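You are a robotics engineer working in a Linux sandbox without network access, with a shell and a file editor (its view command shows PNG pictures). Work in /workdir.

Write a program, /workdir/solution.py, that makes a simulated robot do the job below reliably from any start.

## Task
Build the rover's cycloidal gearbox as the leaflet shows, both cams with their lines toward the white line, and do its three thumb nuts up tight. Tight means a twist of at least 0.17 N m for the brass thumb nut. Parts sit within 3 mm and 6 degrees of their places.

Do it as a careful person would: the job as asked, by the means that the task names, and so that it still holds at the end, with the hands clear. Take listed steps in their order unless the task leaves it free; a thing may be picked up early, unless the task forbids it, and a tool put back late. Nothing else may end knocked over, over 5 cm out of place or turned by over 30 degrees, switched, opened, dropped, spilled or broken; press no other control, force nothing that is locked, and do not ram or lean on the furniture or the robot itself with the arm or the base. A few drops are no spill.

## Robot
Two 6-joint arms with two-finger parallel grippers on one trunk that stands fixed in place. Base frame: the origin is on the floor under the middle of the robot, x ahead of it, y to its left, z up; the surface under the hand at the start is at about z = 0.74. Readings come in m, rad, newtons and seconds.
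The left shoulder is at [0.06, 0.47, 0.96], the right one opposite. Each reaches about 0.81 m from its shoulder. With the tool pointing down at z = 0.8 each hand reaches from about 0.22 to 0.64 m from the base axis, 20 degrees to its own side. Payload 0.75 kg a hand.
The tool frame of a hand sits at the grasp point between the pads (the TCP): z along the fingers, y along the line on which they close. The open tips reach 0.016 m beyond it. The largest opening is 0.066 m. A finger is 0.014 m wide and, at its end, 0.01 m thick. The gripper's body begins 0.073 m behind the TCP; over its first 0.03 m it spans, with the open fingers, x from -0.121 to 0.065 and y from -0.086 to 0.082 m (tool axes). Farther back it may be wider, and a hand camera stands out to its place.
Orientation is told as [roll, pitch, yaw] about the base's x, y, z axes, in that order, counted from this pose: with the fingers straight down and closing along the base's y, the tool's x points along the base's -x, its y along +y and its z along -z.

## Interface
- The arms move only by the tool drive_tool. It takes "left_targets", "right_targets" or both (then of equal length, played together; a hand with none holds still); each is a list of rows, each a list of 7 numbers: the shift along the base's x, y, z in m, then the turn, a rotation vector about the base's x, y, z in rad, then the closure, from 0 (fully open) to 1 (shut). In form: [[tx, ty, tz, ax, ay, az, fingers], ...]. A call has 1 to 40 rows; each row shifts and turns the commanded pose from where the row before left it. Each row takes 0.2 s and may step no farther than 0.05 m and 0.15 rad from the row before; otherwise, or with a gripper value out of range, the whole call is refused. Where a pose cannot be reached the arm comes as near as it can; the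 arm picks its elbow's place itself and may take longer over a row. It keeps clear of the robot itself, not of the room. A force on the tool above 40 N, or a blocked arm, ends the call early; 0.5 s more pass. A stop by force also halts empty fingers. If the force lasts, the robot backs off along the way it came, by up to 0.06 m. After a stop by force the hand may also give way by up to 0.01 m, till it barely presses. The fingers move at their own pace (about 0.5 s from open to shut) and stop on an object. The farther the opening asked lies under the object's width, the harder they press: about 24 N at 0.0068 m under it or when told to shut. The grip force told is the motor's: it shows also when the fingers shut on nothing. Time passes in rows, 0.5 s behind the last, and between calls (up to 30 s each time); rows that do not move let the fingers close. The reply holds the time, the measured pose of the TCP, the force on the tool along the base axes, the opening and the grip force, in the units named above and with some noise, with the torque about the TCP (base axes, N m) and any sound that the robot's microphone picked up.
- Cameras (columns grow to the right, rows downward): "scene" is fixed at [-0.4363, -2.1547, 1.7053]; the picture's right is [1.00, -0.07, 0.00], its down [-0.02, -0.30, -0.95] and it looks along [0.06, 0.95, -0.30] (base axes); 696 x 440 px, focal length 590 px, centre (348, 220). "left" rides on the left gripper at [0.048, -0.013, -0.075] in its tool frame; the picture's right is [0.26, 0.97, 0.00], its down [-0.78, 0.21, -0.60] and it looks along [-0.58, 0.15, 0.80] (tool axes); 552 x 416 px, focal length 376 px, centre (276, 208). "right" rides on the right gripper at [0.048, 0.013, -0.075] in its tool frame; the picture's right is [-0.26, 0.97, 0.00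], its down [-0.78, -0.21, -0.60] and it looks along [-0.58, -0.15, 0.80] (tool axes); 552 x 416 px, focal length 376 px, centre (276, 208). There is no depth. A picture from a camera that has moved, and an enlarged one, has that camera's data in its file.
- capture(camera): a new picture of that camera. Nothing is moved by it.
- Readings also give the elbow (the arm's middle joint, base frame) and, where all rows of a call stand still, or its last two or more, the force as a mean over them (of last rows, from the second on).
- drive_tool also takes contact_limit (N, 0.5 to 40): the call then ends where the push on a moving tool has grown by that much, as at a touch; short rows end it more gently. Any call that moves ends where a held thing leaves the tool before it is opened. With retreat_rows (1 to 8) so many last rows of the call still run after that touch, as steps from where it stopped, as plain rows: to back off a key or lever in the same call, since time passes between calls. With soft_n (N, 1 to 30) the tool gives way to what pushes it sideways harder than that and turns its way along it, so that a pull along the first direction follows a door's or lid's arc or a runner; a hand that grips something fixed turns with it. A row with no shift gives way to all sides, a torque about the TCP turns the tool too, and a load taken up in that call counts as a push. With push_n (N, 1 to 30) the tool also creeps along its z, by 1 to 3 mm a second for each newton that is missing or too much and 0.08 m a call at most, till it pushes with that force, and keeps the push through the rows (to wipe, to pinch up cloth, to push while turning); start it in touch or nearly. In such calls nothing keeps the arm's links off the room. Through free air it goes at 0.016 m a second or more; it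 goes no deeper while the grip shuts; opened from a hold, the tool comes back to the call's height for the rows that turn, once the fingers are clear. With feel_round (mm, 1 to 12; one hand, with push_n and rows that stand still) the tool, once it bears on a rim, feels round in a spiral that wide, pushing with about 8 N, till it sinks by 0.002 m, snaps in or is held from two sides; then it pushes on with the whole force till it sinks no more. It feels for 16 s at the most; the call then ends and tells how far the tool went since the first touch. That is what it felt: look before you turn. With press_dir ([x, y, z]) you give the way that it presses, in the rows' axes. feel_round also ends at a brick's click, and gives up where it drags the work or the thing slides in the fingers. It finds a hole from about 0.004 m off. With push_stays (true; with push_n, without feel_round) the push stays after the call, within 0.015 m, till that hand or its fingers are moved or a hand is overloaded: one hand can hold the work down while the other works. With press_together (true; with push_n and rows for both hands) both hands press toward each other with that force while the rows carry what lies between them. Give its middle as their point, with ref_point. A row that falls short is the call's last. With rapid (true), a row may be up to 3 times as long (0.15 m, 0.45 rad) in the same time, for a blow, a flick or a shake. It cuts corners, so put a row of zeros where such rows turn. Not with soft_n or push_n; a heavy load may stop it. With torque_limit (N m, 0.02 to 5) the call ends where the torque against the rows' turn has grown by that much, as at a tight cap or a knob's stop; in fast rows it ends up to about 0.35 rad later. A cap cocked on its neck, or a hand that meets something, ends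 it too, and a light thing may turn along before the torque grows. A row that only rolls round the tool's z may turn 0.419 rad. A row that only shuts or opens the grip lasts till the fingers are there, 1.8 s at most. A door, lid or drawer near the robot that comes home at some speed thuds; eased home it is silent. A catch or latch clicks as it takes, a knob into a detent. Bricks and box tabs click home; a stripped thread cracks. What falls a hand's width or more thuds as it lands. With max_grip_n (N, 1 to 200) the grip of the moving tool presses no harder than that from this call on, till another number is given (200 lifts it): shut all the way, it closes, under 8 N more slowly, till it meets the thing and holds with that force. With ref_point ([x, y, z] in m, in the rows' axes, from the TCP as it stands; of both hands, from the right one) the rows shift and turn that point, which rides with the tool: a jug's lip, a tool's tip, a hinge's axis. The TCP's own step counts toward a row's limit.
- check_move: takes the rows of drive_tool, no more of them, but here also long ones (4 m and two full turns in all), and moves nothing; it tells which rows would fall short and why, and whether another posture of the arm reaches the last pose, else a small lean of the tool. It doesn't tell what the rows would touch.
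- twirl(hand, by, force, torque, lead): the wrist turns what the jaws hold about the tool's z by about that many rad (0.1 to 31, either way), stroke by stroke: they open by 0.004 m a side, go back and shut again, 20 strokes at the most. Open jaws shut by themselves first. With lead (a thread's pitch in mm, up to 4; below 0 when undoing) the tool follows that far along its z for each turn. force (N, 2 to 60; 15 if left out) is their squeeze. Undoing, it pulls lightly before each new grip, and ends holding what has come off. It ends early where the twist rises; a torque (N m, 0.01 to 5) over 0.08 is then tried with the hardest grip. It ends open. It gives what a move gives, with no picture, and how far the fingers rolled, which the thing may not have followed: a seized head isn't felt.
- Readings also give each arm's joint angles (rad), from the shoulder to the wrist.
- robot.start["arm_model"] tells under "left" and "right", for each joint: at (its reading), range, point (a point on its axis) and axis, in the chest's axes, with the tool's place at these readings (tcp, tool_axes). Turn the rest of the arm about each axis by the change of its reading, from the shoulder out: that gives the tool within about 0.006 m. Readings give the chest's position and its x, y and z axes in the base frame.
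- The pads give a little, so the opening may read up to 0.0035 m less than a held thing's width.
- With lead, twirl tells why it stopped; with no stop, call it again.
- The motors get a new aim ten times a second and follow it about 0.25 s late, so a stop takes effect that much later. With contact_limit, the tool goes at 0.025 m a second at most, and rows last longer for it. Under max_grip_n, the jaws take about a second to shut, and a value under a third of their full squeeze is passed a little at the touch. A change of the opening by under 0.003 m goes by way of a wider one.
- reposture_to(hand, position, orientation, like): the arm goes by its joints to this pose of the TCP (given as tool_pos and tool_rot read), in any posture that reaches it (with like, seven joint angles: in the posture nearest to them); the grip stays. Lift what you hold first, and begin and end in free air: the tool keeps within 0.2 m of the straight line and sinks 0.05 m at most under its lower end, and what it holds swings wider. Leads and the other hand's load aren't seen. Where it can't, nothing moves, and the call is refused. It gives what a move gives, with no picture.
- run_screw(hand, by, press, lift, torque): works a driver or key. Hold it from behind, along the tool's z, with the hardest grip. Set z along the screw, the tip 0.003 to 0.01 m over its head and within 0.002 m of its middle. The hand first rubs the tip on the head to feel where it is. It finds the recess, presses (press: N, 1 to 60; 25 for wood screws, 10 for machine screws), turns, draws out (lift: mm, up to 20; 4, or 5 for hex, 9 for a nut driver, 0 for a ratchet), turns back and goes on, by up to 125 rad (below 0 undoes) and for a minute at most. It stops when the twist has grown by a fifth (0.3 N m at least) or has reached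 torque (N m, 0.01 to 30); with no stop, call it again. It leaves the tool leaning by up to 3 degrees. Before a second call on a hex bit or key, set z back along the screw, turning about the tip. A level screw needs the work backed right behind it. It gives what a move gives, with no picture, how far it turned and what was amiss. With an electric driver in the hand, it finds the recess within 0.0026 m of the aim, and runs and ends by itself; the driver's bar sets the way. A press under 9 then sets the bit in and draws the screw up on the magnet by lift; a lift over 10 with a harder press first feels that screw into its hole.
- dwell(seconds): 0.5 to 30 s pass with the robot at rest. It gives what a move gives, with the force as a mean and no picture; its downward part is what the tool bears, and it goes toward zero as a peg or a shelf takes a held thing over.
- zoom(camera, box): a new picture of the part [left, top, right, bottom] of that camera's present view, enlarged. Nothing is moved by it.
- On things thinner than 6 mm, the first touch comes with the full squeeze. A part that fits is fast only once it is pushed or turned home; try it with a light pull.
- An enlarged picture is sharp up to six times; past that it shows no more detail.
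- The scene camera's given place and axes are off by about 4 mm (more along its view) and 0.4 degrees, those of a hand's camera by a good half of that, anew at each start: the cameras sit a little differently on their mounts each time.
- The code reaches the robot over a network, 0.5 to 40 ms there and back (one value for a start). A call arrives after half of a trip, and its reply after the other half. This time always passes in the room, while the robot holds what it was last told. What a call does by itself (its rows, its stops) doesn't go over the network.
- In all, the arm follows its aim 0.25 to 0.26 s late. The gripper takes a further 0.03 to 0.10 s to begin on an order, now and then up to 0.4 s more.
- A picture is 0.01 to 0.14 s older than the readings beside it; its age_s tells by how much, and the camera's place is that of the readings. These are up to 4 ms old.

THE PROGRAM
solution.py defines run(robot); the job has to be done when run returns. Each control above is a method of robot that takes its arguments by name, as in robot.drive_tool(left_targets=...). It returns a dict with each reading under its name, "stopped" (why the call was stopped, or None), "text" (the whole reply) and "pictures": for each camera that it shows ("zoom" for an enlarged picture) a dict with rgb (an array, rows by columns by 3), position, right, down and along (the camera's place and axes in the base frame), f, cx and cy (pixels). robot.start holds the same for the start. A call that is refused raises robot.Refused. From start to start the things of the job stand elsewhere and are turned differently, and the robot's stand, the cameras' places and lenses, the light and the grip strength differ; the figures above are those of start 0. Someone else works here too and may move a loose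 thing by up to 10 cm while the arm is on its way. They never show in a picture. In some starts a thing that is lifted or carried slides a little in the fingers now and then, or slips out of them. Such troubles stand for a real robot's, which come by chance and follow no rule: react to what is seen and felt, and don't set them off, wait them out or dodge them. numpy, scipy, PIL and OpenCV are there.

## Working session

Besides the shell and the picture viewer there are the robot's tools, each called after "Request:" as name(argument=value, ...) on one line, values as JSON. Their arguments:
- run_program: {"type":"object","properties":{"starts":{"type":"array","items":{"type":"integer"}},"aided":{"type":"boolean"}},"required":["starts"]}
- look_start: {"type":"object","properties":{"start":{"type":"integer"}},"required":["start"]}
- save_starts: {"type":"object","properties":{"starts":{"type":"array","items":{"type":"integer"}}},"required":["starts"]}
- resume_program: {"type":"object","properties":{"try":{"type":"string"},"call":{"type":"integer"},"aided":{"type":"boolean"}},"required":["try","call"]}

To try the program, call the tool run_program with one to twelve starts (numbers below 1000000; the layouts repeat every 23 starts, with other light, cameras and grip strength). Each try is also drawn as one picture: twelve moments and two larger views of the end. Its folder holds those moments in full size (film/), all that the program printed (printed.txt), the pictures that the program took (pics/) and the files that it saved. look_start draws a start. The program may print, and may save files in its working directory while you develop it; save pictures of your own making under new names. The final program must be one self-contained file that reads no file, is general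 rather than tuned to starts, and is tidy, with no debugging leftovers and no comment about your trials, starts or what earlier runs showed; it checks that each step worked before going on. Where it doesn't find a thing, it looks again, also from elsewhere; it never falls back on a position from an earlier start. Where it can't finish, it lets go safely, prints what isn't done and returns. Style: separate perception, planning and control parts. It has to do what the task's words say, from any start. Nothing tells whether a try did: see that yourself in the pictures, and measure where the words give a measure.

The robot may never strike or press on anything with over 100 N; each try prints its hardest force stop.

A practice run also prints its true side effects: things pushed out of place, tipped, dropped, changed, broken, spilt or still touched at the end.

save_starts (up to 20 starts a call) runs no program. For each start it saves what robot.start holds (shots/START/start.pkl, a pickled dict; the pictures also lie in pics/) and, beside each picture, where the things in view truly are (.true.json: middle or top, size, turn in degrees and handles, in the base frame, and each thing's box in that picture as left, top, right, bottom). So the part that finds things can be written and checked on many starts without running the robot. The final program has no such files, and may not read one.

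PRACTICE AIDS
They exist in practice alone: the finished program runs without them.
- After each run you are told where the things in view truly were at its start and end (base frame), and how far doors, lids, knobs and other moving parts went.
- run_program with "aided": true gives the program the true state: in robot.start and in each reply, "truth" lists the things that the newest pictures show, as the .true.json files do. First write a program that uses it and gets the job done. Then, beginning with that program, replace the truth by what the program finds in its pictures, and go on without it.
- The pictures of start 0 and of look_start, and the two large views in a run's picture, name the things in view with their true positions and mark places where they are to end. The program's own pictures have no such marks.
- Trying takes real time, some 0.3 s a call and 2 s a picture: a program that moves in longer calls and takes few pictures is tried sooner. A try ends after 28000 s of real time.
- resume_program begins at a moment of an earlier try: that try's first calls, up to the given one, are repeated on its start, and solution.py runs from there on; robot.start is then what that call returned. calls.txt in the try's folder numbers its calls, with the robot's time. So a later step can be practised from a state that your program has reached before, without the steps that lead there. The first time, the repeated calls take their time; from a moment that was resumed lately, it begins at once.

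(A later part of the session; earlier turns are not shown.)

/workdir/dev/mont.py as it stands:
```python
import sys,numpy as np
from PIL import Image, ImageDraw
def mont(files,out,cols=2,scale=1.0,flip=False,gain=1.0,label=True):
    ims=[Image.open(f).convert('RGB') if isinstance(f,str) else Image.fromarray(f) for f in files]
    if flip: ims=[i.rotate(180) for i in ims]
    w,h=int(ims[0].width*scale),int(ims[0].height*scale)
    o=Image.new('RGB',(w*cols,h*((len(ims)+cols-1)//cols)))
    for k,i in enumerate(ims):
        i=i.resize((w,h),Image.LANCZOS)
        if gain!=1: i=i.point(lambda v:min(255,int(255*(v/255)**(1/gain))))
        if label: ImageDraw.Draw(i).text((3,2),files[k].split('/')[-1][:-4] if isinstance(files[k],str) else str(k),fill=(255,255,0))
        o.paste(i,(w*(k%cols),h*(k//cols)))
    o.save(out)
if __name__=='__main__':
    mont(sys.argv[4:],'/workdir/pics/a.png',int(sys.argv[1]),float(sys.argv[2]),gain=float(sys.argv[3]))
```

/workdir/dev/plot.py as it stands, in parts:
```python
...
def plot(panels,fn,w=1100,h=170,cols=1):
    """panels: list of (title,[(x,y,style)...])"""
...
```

View /workdir/pics/b.png

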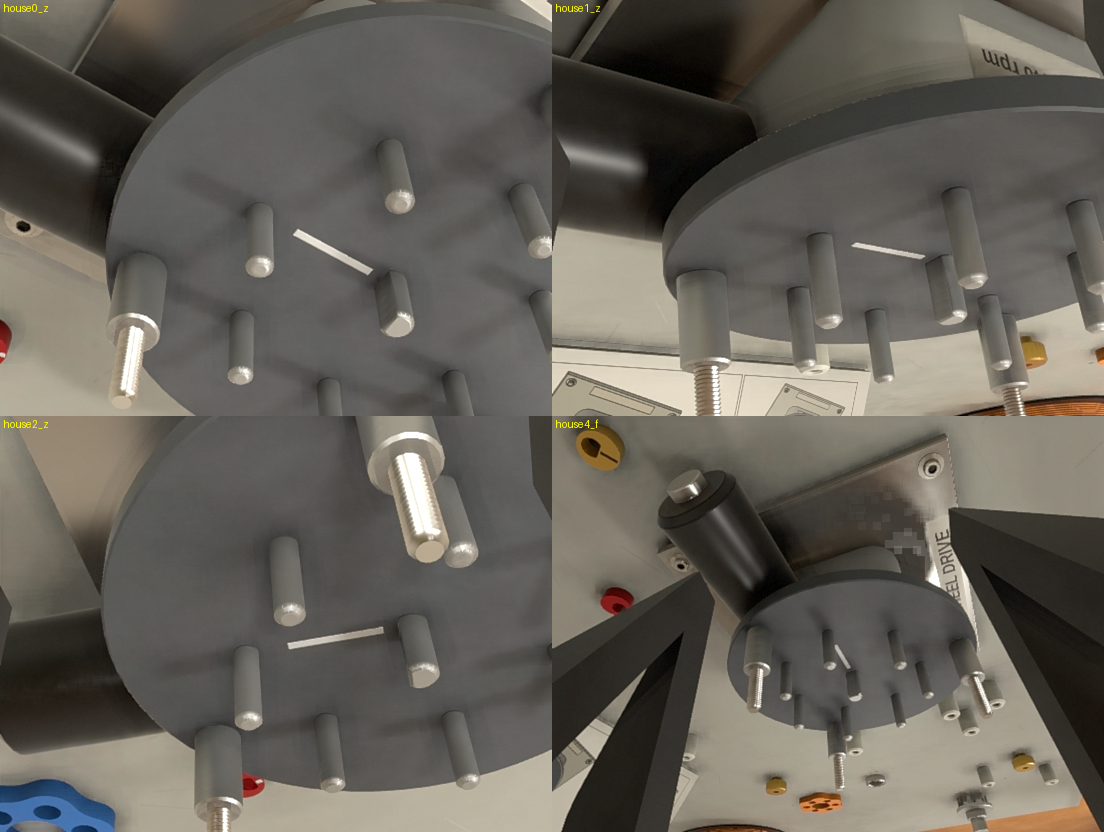

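View /workdir/pics/a.png

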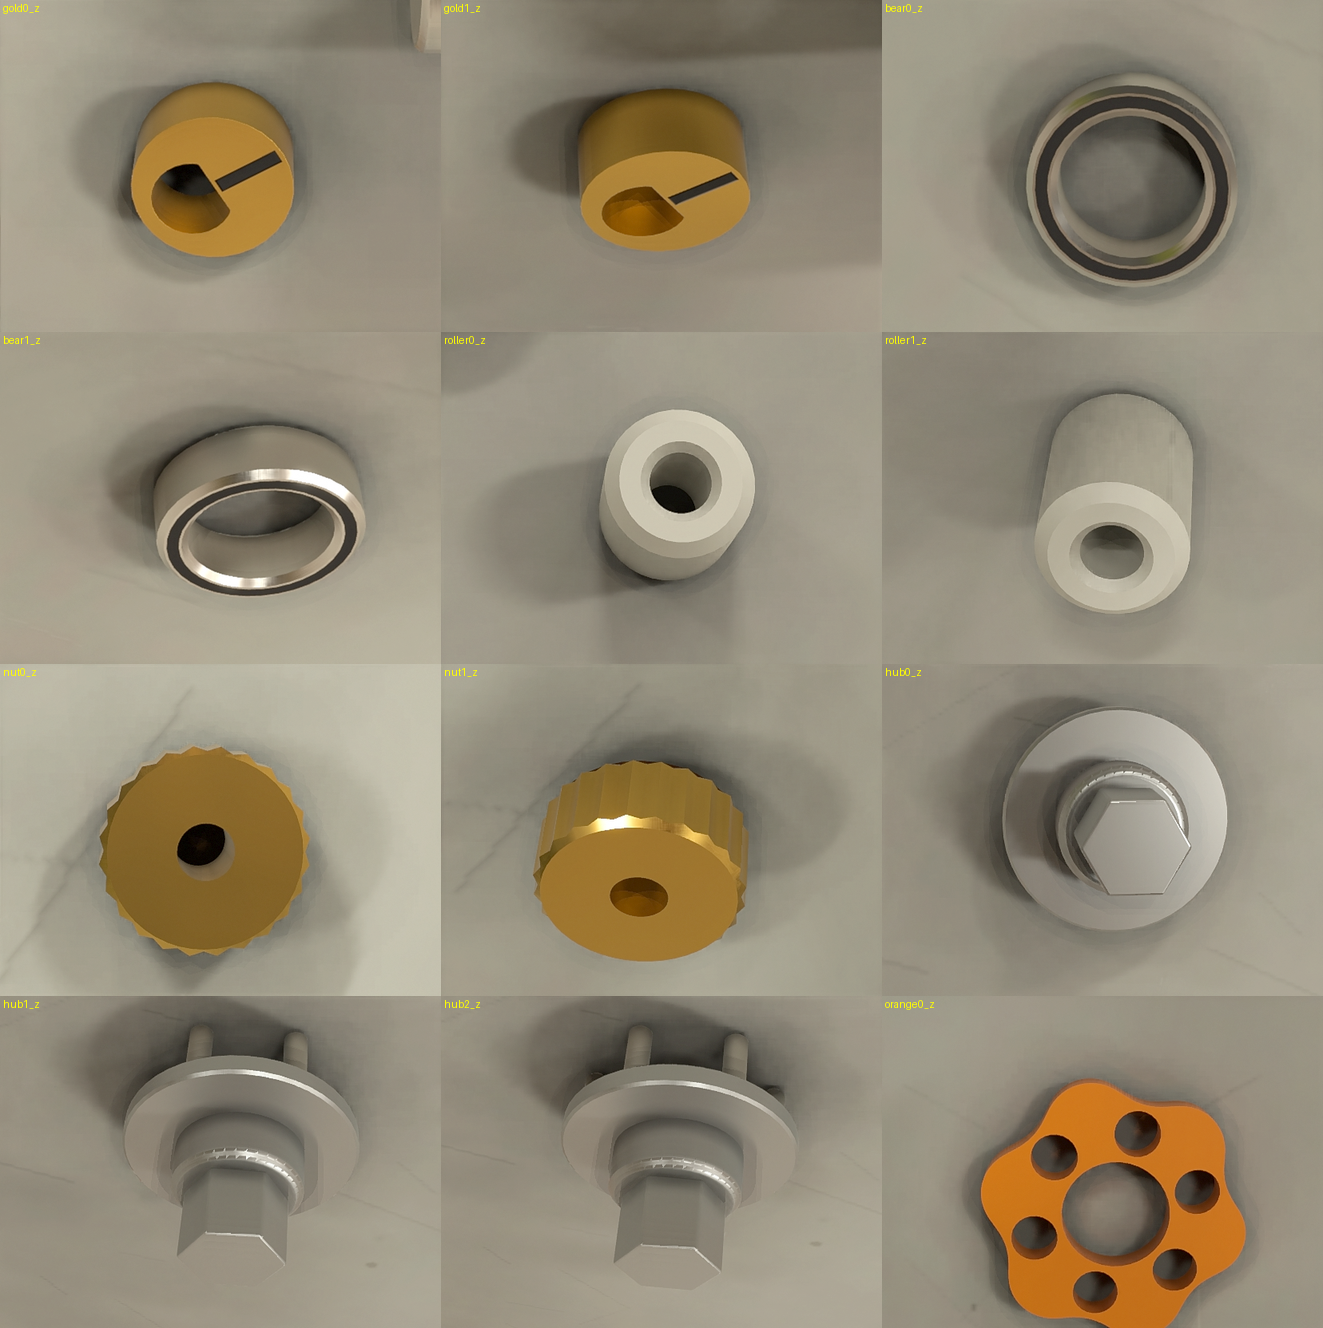

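```bash
cd /workdir/runs/007_start4; python3 /workdir/dev/mont.py 3 0.8 1.6 fing0_z.png fing1_z.png fing2_z.png fing0_f.png fing1_f.png fing2_f.png cover0_z.png cover1_z.png red1_z.png grip_right2.png grip_right3.png grip_right4.png
```

```text
(no output)
```

View /workdir/pics/a.png

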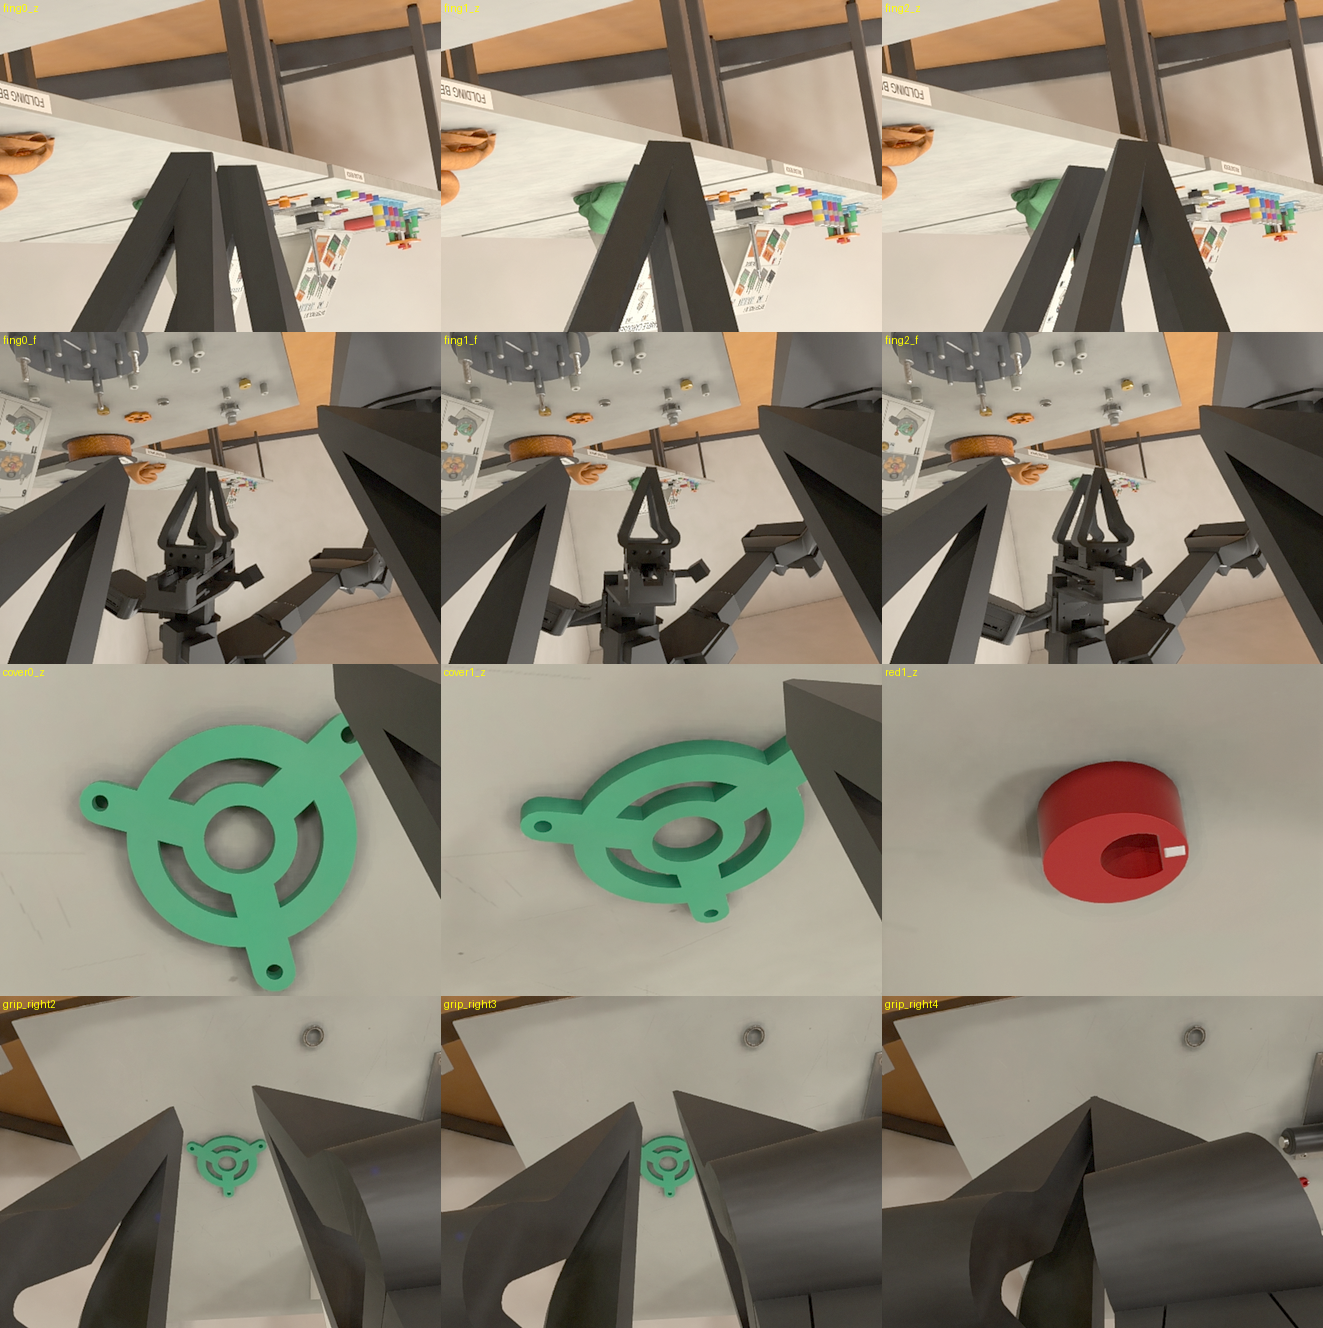

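```bash
cd /workdir
cat > dev/an4.py <<'EOF'
import pickle,numpy as np
np.set_printoptions(precision=1,suppress=True)
out,am=pickle.load(open('runs/007_start4/log.pkl','rb'));D={o[0]:o for o in out}
def ray(n,u):
    pic,tc=D[n][4],D[n][5]
    d=tc['along']+tc['right']*(u[0]-pic['cx'])/pic['f']+tc['down']*(u[1]-pic['cy'])/pic['f'];return tc['position'],d/np.linalg.norm(d)
def tri(obs):
    A=np.zeros((3,3));b=np.zeros(3)
    for n,u in obs:
        c,d=ray(n,u);M=np.eye(3)-np.outer(d,d);A+=M;b+=M@c
    X=np.linalg.solve(A,b);return X*1000,[np.linalg.norm(np.cross(X-ray(n,u)[0],ray(n,u)[1]))*1000 for n,u in obs]
a,b,c='house0_z','house1_z','house2_z'
for n,o in dict(shaft=[(a,(399,323)),(b,(400,317)),(c,(425,259))],pin0=[(a,(259,268)),(b,(277,322)),(c,(249,306))],pinA=[(a,(241,377)),(b,(253,368)),(c,(332,369))],pinB=[(a,(400,202)),(b,(421,282)),(c,(290,200))],sh=[(a,(133,330)),(b,(153,365)),(c,(219,392))],l0=[(a,(371,272)),(b,(372,256)),(c,(383,214))],l1=[(a,(295,233)),(b,(300,245)),(c,(288,230))]).items():
    X,e=tri(o);print(n,X,np.array(e))
print({n:round(D[n][4]['f']) for n in D if n.endswith('z')})
print([(n,D[n][6]) for n in D if n.startswith('grip')])
EOF
python3 dev/an4.py
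```

```text
shaft [446.9   1.3 815.4] [0.5 0.4 0.3]
pin0 [447.  -37.1 820.6] [0.4 0.3 0.3]
pinA [476.  -23.3 821.1] [0.4 0.4 0.7]
pinB [417.2 -22.7 821. ] [0.6 0.6 0.1]
sh [476.5 -51.3 822. ] [0.  0.5 0.5]
l0 [446.8  -5.1 800.4] [0.5 0.8 0.3]
l1 [447.2 -27.1 800.4] [0.5 0.3 0.4]
{'house0_z': 926, 'house1_z': 823, 'house2_z': 833, 'house4_z': 823, 'gold0_z': 2256, 'gold1_z': 2256, 'red1_z': 2256, 'blue0_z': 1109, 'blue1_z': 1078, 'cover0_z': 763, 'cover1_z': 755, 'bear0_z': 2208, 'bear1_z': 2256, 'hub0_z': 1104, 'hub1_z': 1075, 'hub2_z': 1133, 'roller0_z': 2256, 'roller1_z': 1904, 'orange0_z': 1159, 'orange1_z': 961, 'nut0_z': 2054, 'nut1_z': 2015, 'fing0_z': 1515, 'fing1_z': 1504, 'fing2_z': 1504}
[('grip_left0', 0.0658), ('grip_right0', 0.066), ('grip_left1', 0.0462), ('grip_right1', 0.0461), ('grip_left2', 0.026), ('grip_right2', 0.026), ('grip_left3', 0.0129), ('grip_right3', 0.013), ('grip_left4', 0.0001), ('grip_right4', 0.0002)]
```

```bash
mkdir -p /workdir/src; cd /workdir; cat > src/00_head.py <<'EOF'
"""Builds the cycloidal gearbox with two soft-jointed arms and their hand cameras.

Lengths are in mm and angles in rad, except at the robot's interface. A pose is a 4 x 4 matrix.
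The file has five parts: geometry, shapes, perception, planning and control.
"""
import itertools
from dataclasses import dataclass, field

import cv2
import numpy as np
from scipy import ndimage
from scipy.optimize import least_squares

TABLE_Z = 740.0
UP = np.array([0.0, 0.0, 1.0])
TURN = 2 * np.pi
DEG = np.pi / 180


class Trouble(Exception):
    """A step did not work out; its text says what was seen or felt."""


EOF
cat > src/10_geometry.py <<'EOF'
# ======================================================================================
# Geometry
# ======================================================================================

def rot(vector):
    return cv2.Rodrigues(np.asarray(vector, float))[0]


def rotvec(matrix):
    return cv2.Rodrigues(np.ascontiguousarray(matrix[:3, :3]))[0].ravel()


def pose_of(position=(0, 0, 0), matrix=None, yaw=0.0):
    pose = np.eye(4)
    pose[:3, :3] = rot(UP * yaw) if matrix is None else matrix
    pose[:3, 3] = position
    return pose


def inverse(pose):
    return pose_of(-pose[:3, :3].T @ pose[:3, 3], pose[:3, :3].T)


def apply(pose, points):
    return np.asarray(points, float) @ pose[:3, :3].T + pose[:3, 3]


def nudged(pose, step):
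    """The pose shifted by step[:3] and turned about its own origin by step[3:], in the outer axes."""
    return pose_of(pose[:3, 3] + step[:3], rot(step[3:]) @ pose[:3, :3])


def shifted(pose, shift):
    return pose_of(pose[:3, 3] + shift, pose[:3, :3])


def difference(pose, start):
    """The step that nudges start into pose."""
    return np.r_[pose[:3, 3] - start[:3, 3], rotvec(pose[:3, :3] @ start[:3, :3].T)]


def yaw_of(pose):
    return np.arctan2(pose[1, 0] - pose[0, 1], pose[0, 0] + pose[1, 1])


def lean_of(pose):
    return np.arccos(np.clip(pose[2, 2], -1, 1))


def wrap(angle, period=TURN):
    return (angle + period / 2) % period - period / 2


def polar(radius, angle):
    return np.stack([radius * np.cos(angle), radius * np.sin(angle)], -1)


def length(vector):
    return np.linalg.norm(vector, axis=-1)


EOF
cat > src/20_shape.py <<'EOF'
# ======================================================================================
# Shapes: what the parts look like and the room that they take
# ======================================================================================

class Shape:
    """A part's edges, and its body as a lower and an upper height over a grid. z is its axis."""

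    def __init__(self, radius, cell=0.2):
        self.radius, self.cell = radius, cell
        ticks = np.arange(-radius - 1, radius + 1 + cell / 2, cell, dtype=np.float32)
        self.corner = ticks[0]
        self.x, self.y = np.meshgrid(ticks, ticks, indexing="ij")
        self.r = np.hypot(self.x, self.y)
        self.low, self.high = np.full_like(self.r, np.inf), np.full_like(self.r, -np.inf)
        self.points, self.tangents, self.weights = np.zeros((0, 3)), np.zeros((0, 3)), np.zeros(0)
        self.barrels = []
        self.bottom, self.top = np.inf, -np.inf

    def solid(self, mask, low, high):
        self.low = np.where(mask, np.minimum(self.low, low), self.low)
        self.high = np.where(mask, np.maximum(self.high, high), self.high)
        self.bottom, self.top = float(self.low.min()), float(self.high.max())

    def within(self, outline):
        mask = np.zeros(self.r.shape, np.uint8)
        cv2.fillPoly(mask, [np.round((outline[:, ::-1] - self.corner) / self.cell * 16).astype(np.int32)], 1, shift=4)
        return ndimage.binary_erosion(mask)

    def line(self, start, end, weight=1.0, step=0.7):
        start, end = np.array(start, float), np.array(end, float)
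        count = max(2, int(length(end - start) / step))
        share = (np.arange(count) + 0.5) / count
        self._edge(start + share[:, None] * (end - start), np.tile(end - start, (count, 1)), weight)

    def polygon(self, corners, z, weight=1.0, step=0.7):
        for a, b in zip(corners, np.roll(corners, -1, 0)):
            self.line((*a, z), (*b, z), weight, step)

    def curve(self, outline, z, weight=1.0, keep=slice(None)):
        points = np.c_[outline, np.full(len(outline), z)]
        self._edge(points[keep], (np.roll(points, -1, 0) - np.roll(points, 1, 0))[keep], weight)

    def circle(self, radius, z, at=(0, 0), weight=1.0, step=0.8):
        self.curve(ring(radius, at, step), z, weight)

    def barrel(self, radius, low, high, at=(0, 0), weight=1.0):
        """An upright cylinder, whose two side outlines depend on where it is seen from."""
        self.barrels.append((np.array(at, float), radius, np.arange(low + 0.5, high, 0.8), weight))

    def _edge(self, points, tangents, weight):
        self.points = np.vstack([self.points, points])
        self.tangents = np.vstack([self.tangents, tangents / length(tangents)[:, None]])
        self.weights = np.r_[self.weights, np.full(len(points), weight)]

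    def edges_from(self, eye):
        """Points, tangents and weights of all edges, for an eye in the part's frame."""
        points, tangents, weights = [self.points], [self.tangents], [self.weights]
        for at, radius, heights, weight in self.barrels:
            way = eye[:2] - at
            if length(way) > 1.5 * radius:
                for side in (-1, 1):
                    xy = at + polar(radius, np.arctan2(way[1], way[0]) + side * np.arccos(radius / length(way)))
                    points.append(np.c_[np.tile(xy, (len(heights), 1)), heights])
                    tangents.append(np.tile(UP, (len(heights), 1)))
                    weights.append(np.full(len(heights), weight))
        return np.vstack(points), np.vstack(tangents), np.concatenate(weights)

    def contains(self, points):
        i, j = (np.clip(((points[..., k] - self.corner) / self.cell + 0.5).astype(int), 0, len(self.r) - 1) for k in (0, 1))
        return (points[..., 2] > self.low[i, j] + 0.05) & (points[..., 2] < self.high[i, j] - 0.05)

    def hides(self, points, eye):
        """Which of the points the body hides from the eye; all are in the part's frame."""
        rays = eye - points
        rays /= length(rays)[:, None]
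        to_middle = UP * (self.bottom + self.top) / 2 - points
        along = (to_middle * rays).sum(1)
        half = np.sqrt(np.maximum(self.radius ** 2 + (self.top - self.bottom) ** 2 / 4 - length(to_middle) ** 2 + along ** 2, 0))
        rise = np.where(abs(rays[:, 2]) < 1e-6, 1e-6, rays[:, 2])
        planes = np.sort((np.array([[self.bottom], [self.top]]) - points[:, 2]) / rise, 0)
        near = np.maximum(np.maximum(along - half, planes[0]), 0.6)
        far = np.minimum(along + half, planes[1])
        hidden, test = np.zeros(len(points), bool), far > near
        if test.any():
            steps = near[test, None] + (far - near)[test, None] * np.linspace(0, 1, 48) ** 1.5
            hidden[test] = self.contains(points[test, None] + steps[..., None] * rays[test, None]).any(1)
        return hidden


def ring(radius, at=(0, 0), step=0.8):
    return at + polar(radius, np.linspace(0, TURN, max(12, int(TURN * radius / step)), endpoint=False))


EOF
cat > dev/lib.py <<'EOF'
import glob,pickle,sys,os
from PIL import Image
sys.path.insert(0,'/workdir/dev')
from mont import mont
for _f in sorted(glob.glob('/workdir/src/*.py')): exec(compile(open(_f).read(),_f,'exec'))
np.set_printoptions(precision=2,suppress=True,linewidth=170)
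EOF
cd runs/007_start4;  python3 /workdir/dev/mont.py 2 1.3 1.4 blue0_z.png cover0_z.png hub1_z.png house0_f.png
```

```text
(no output)
```

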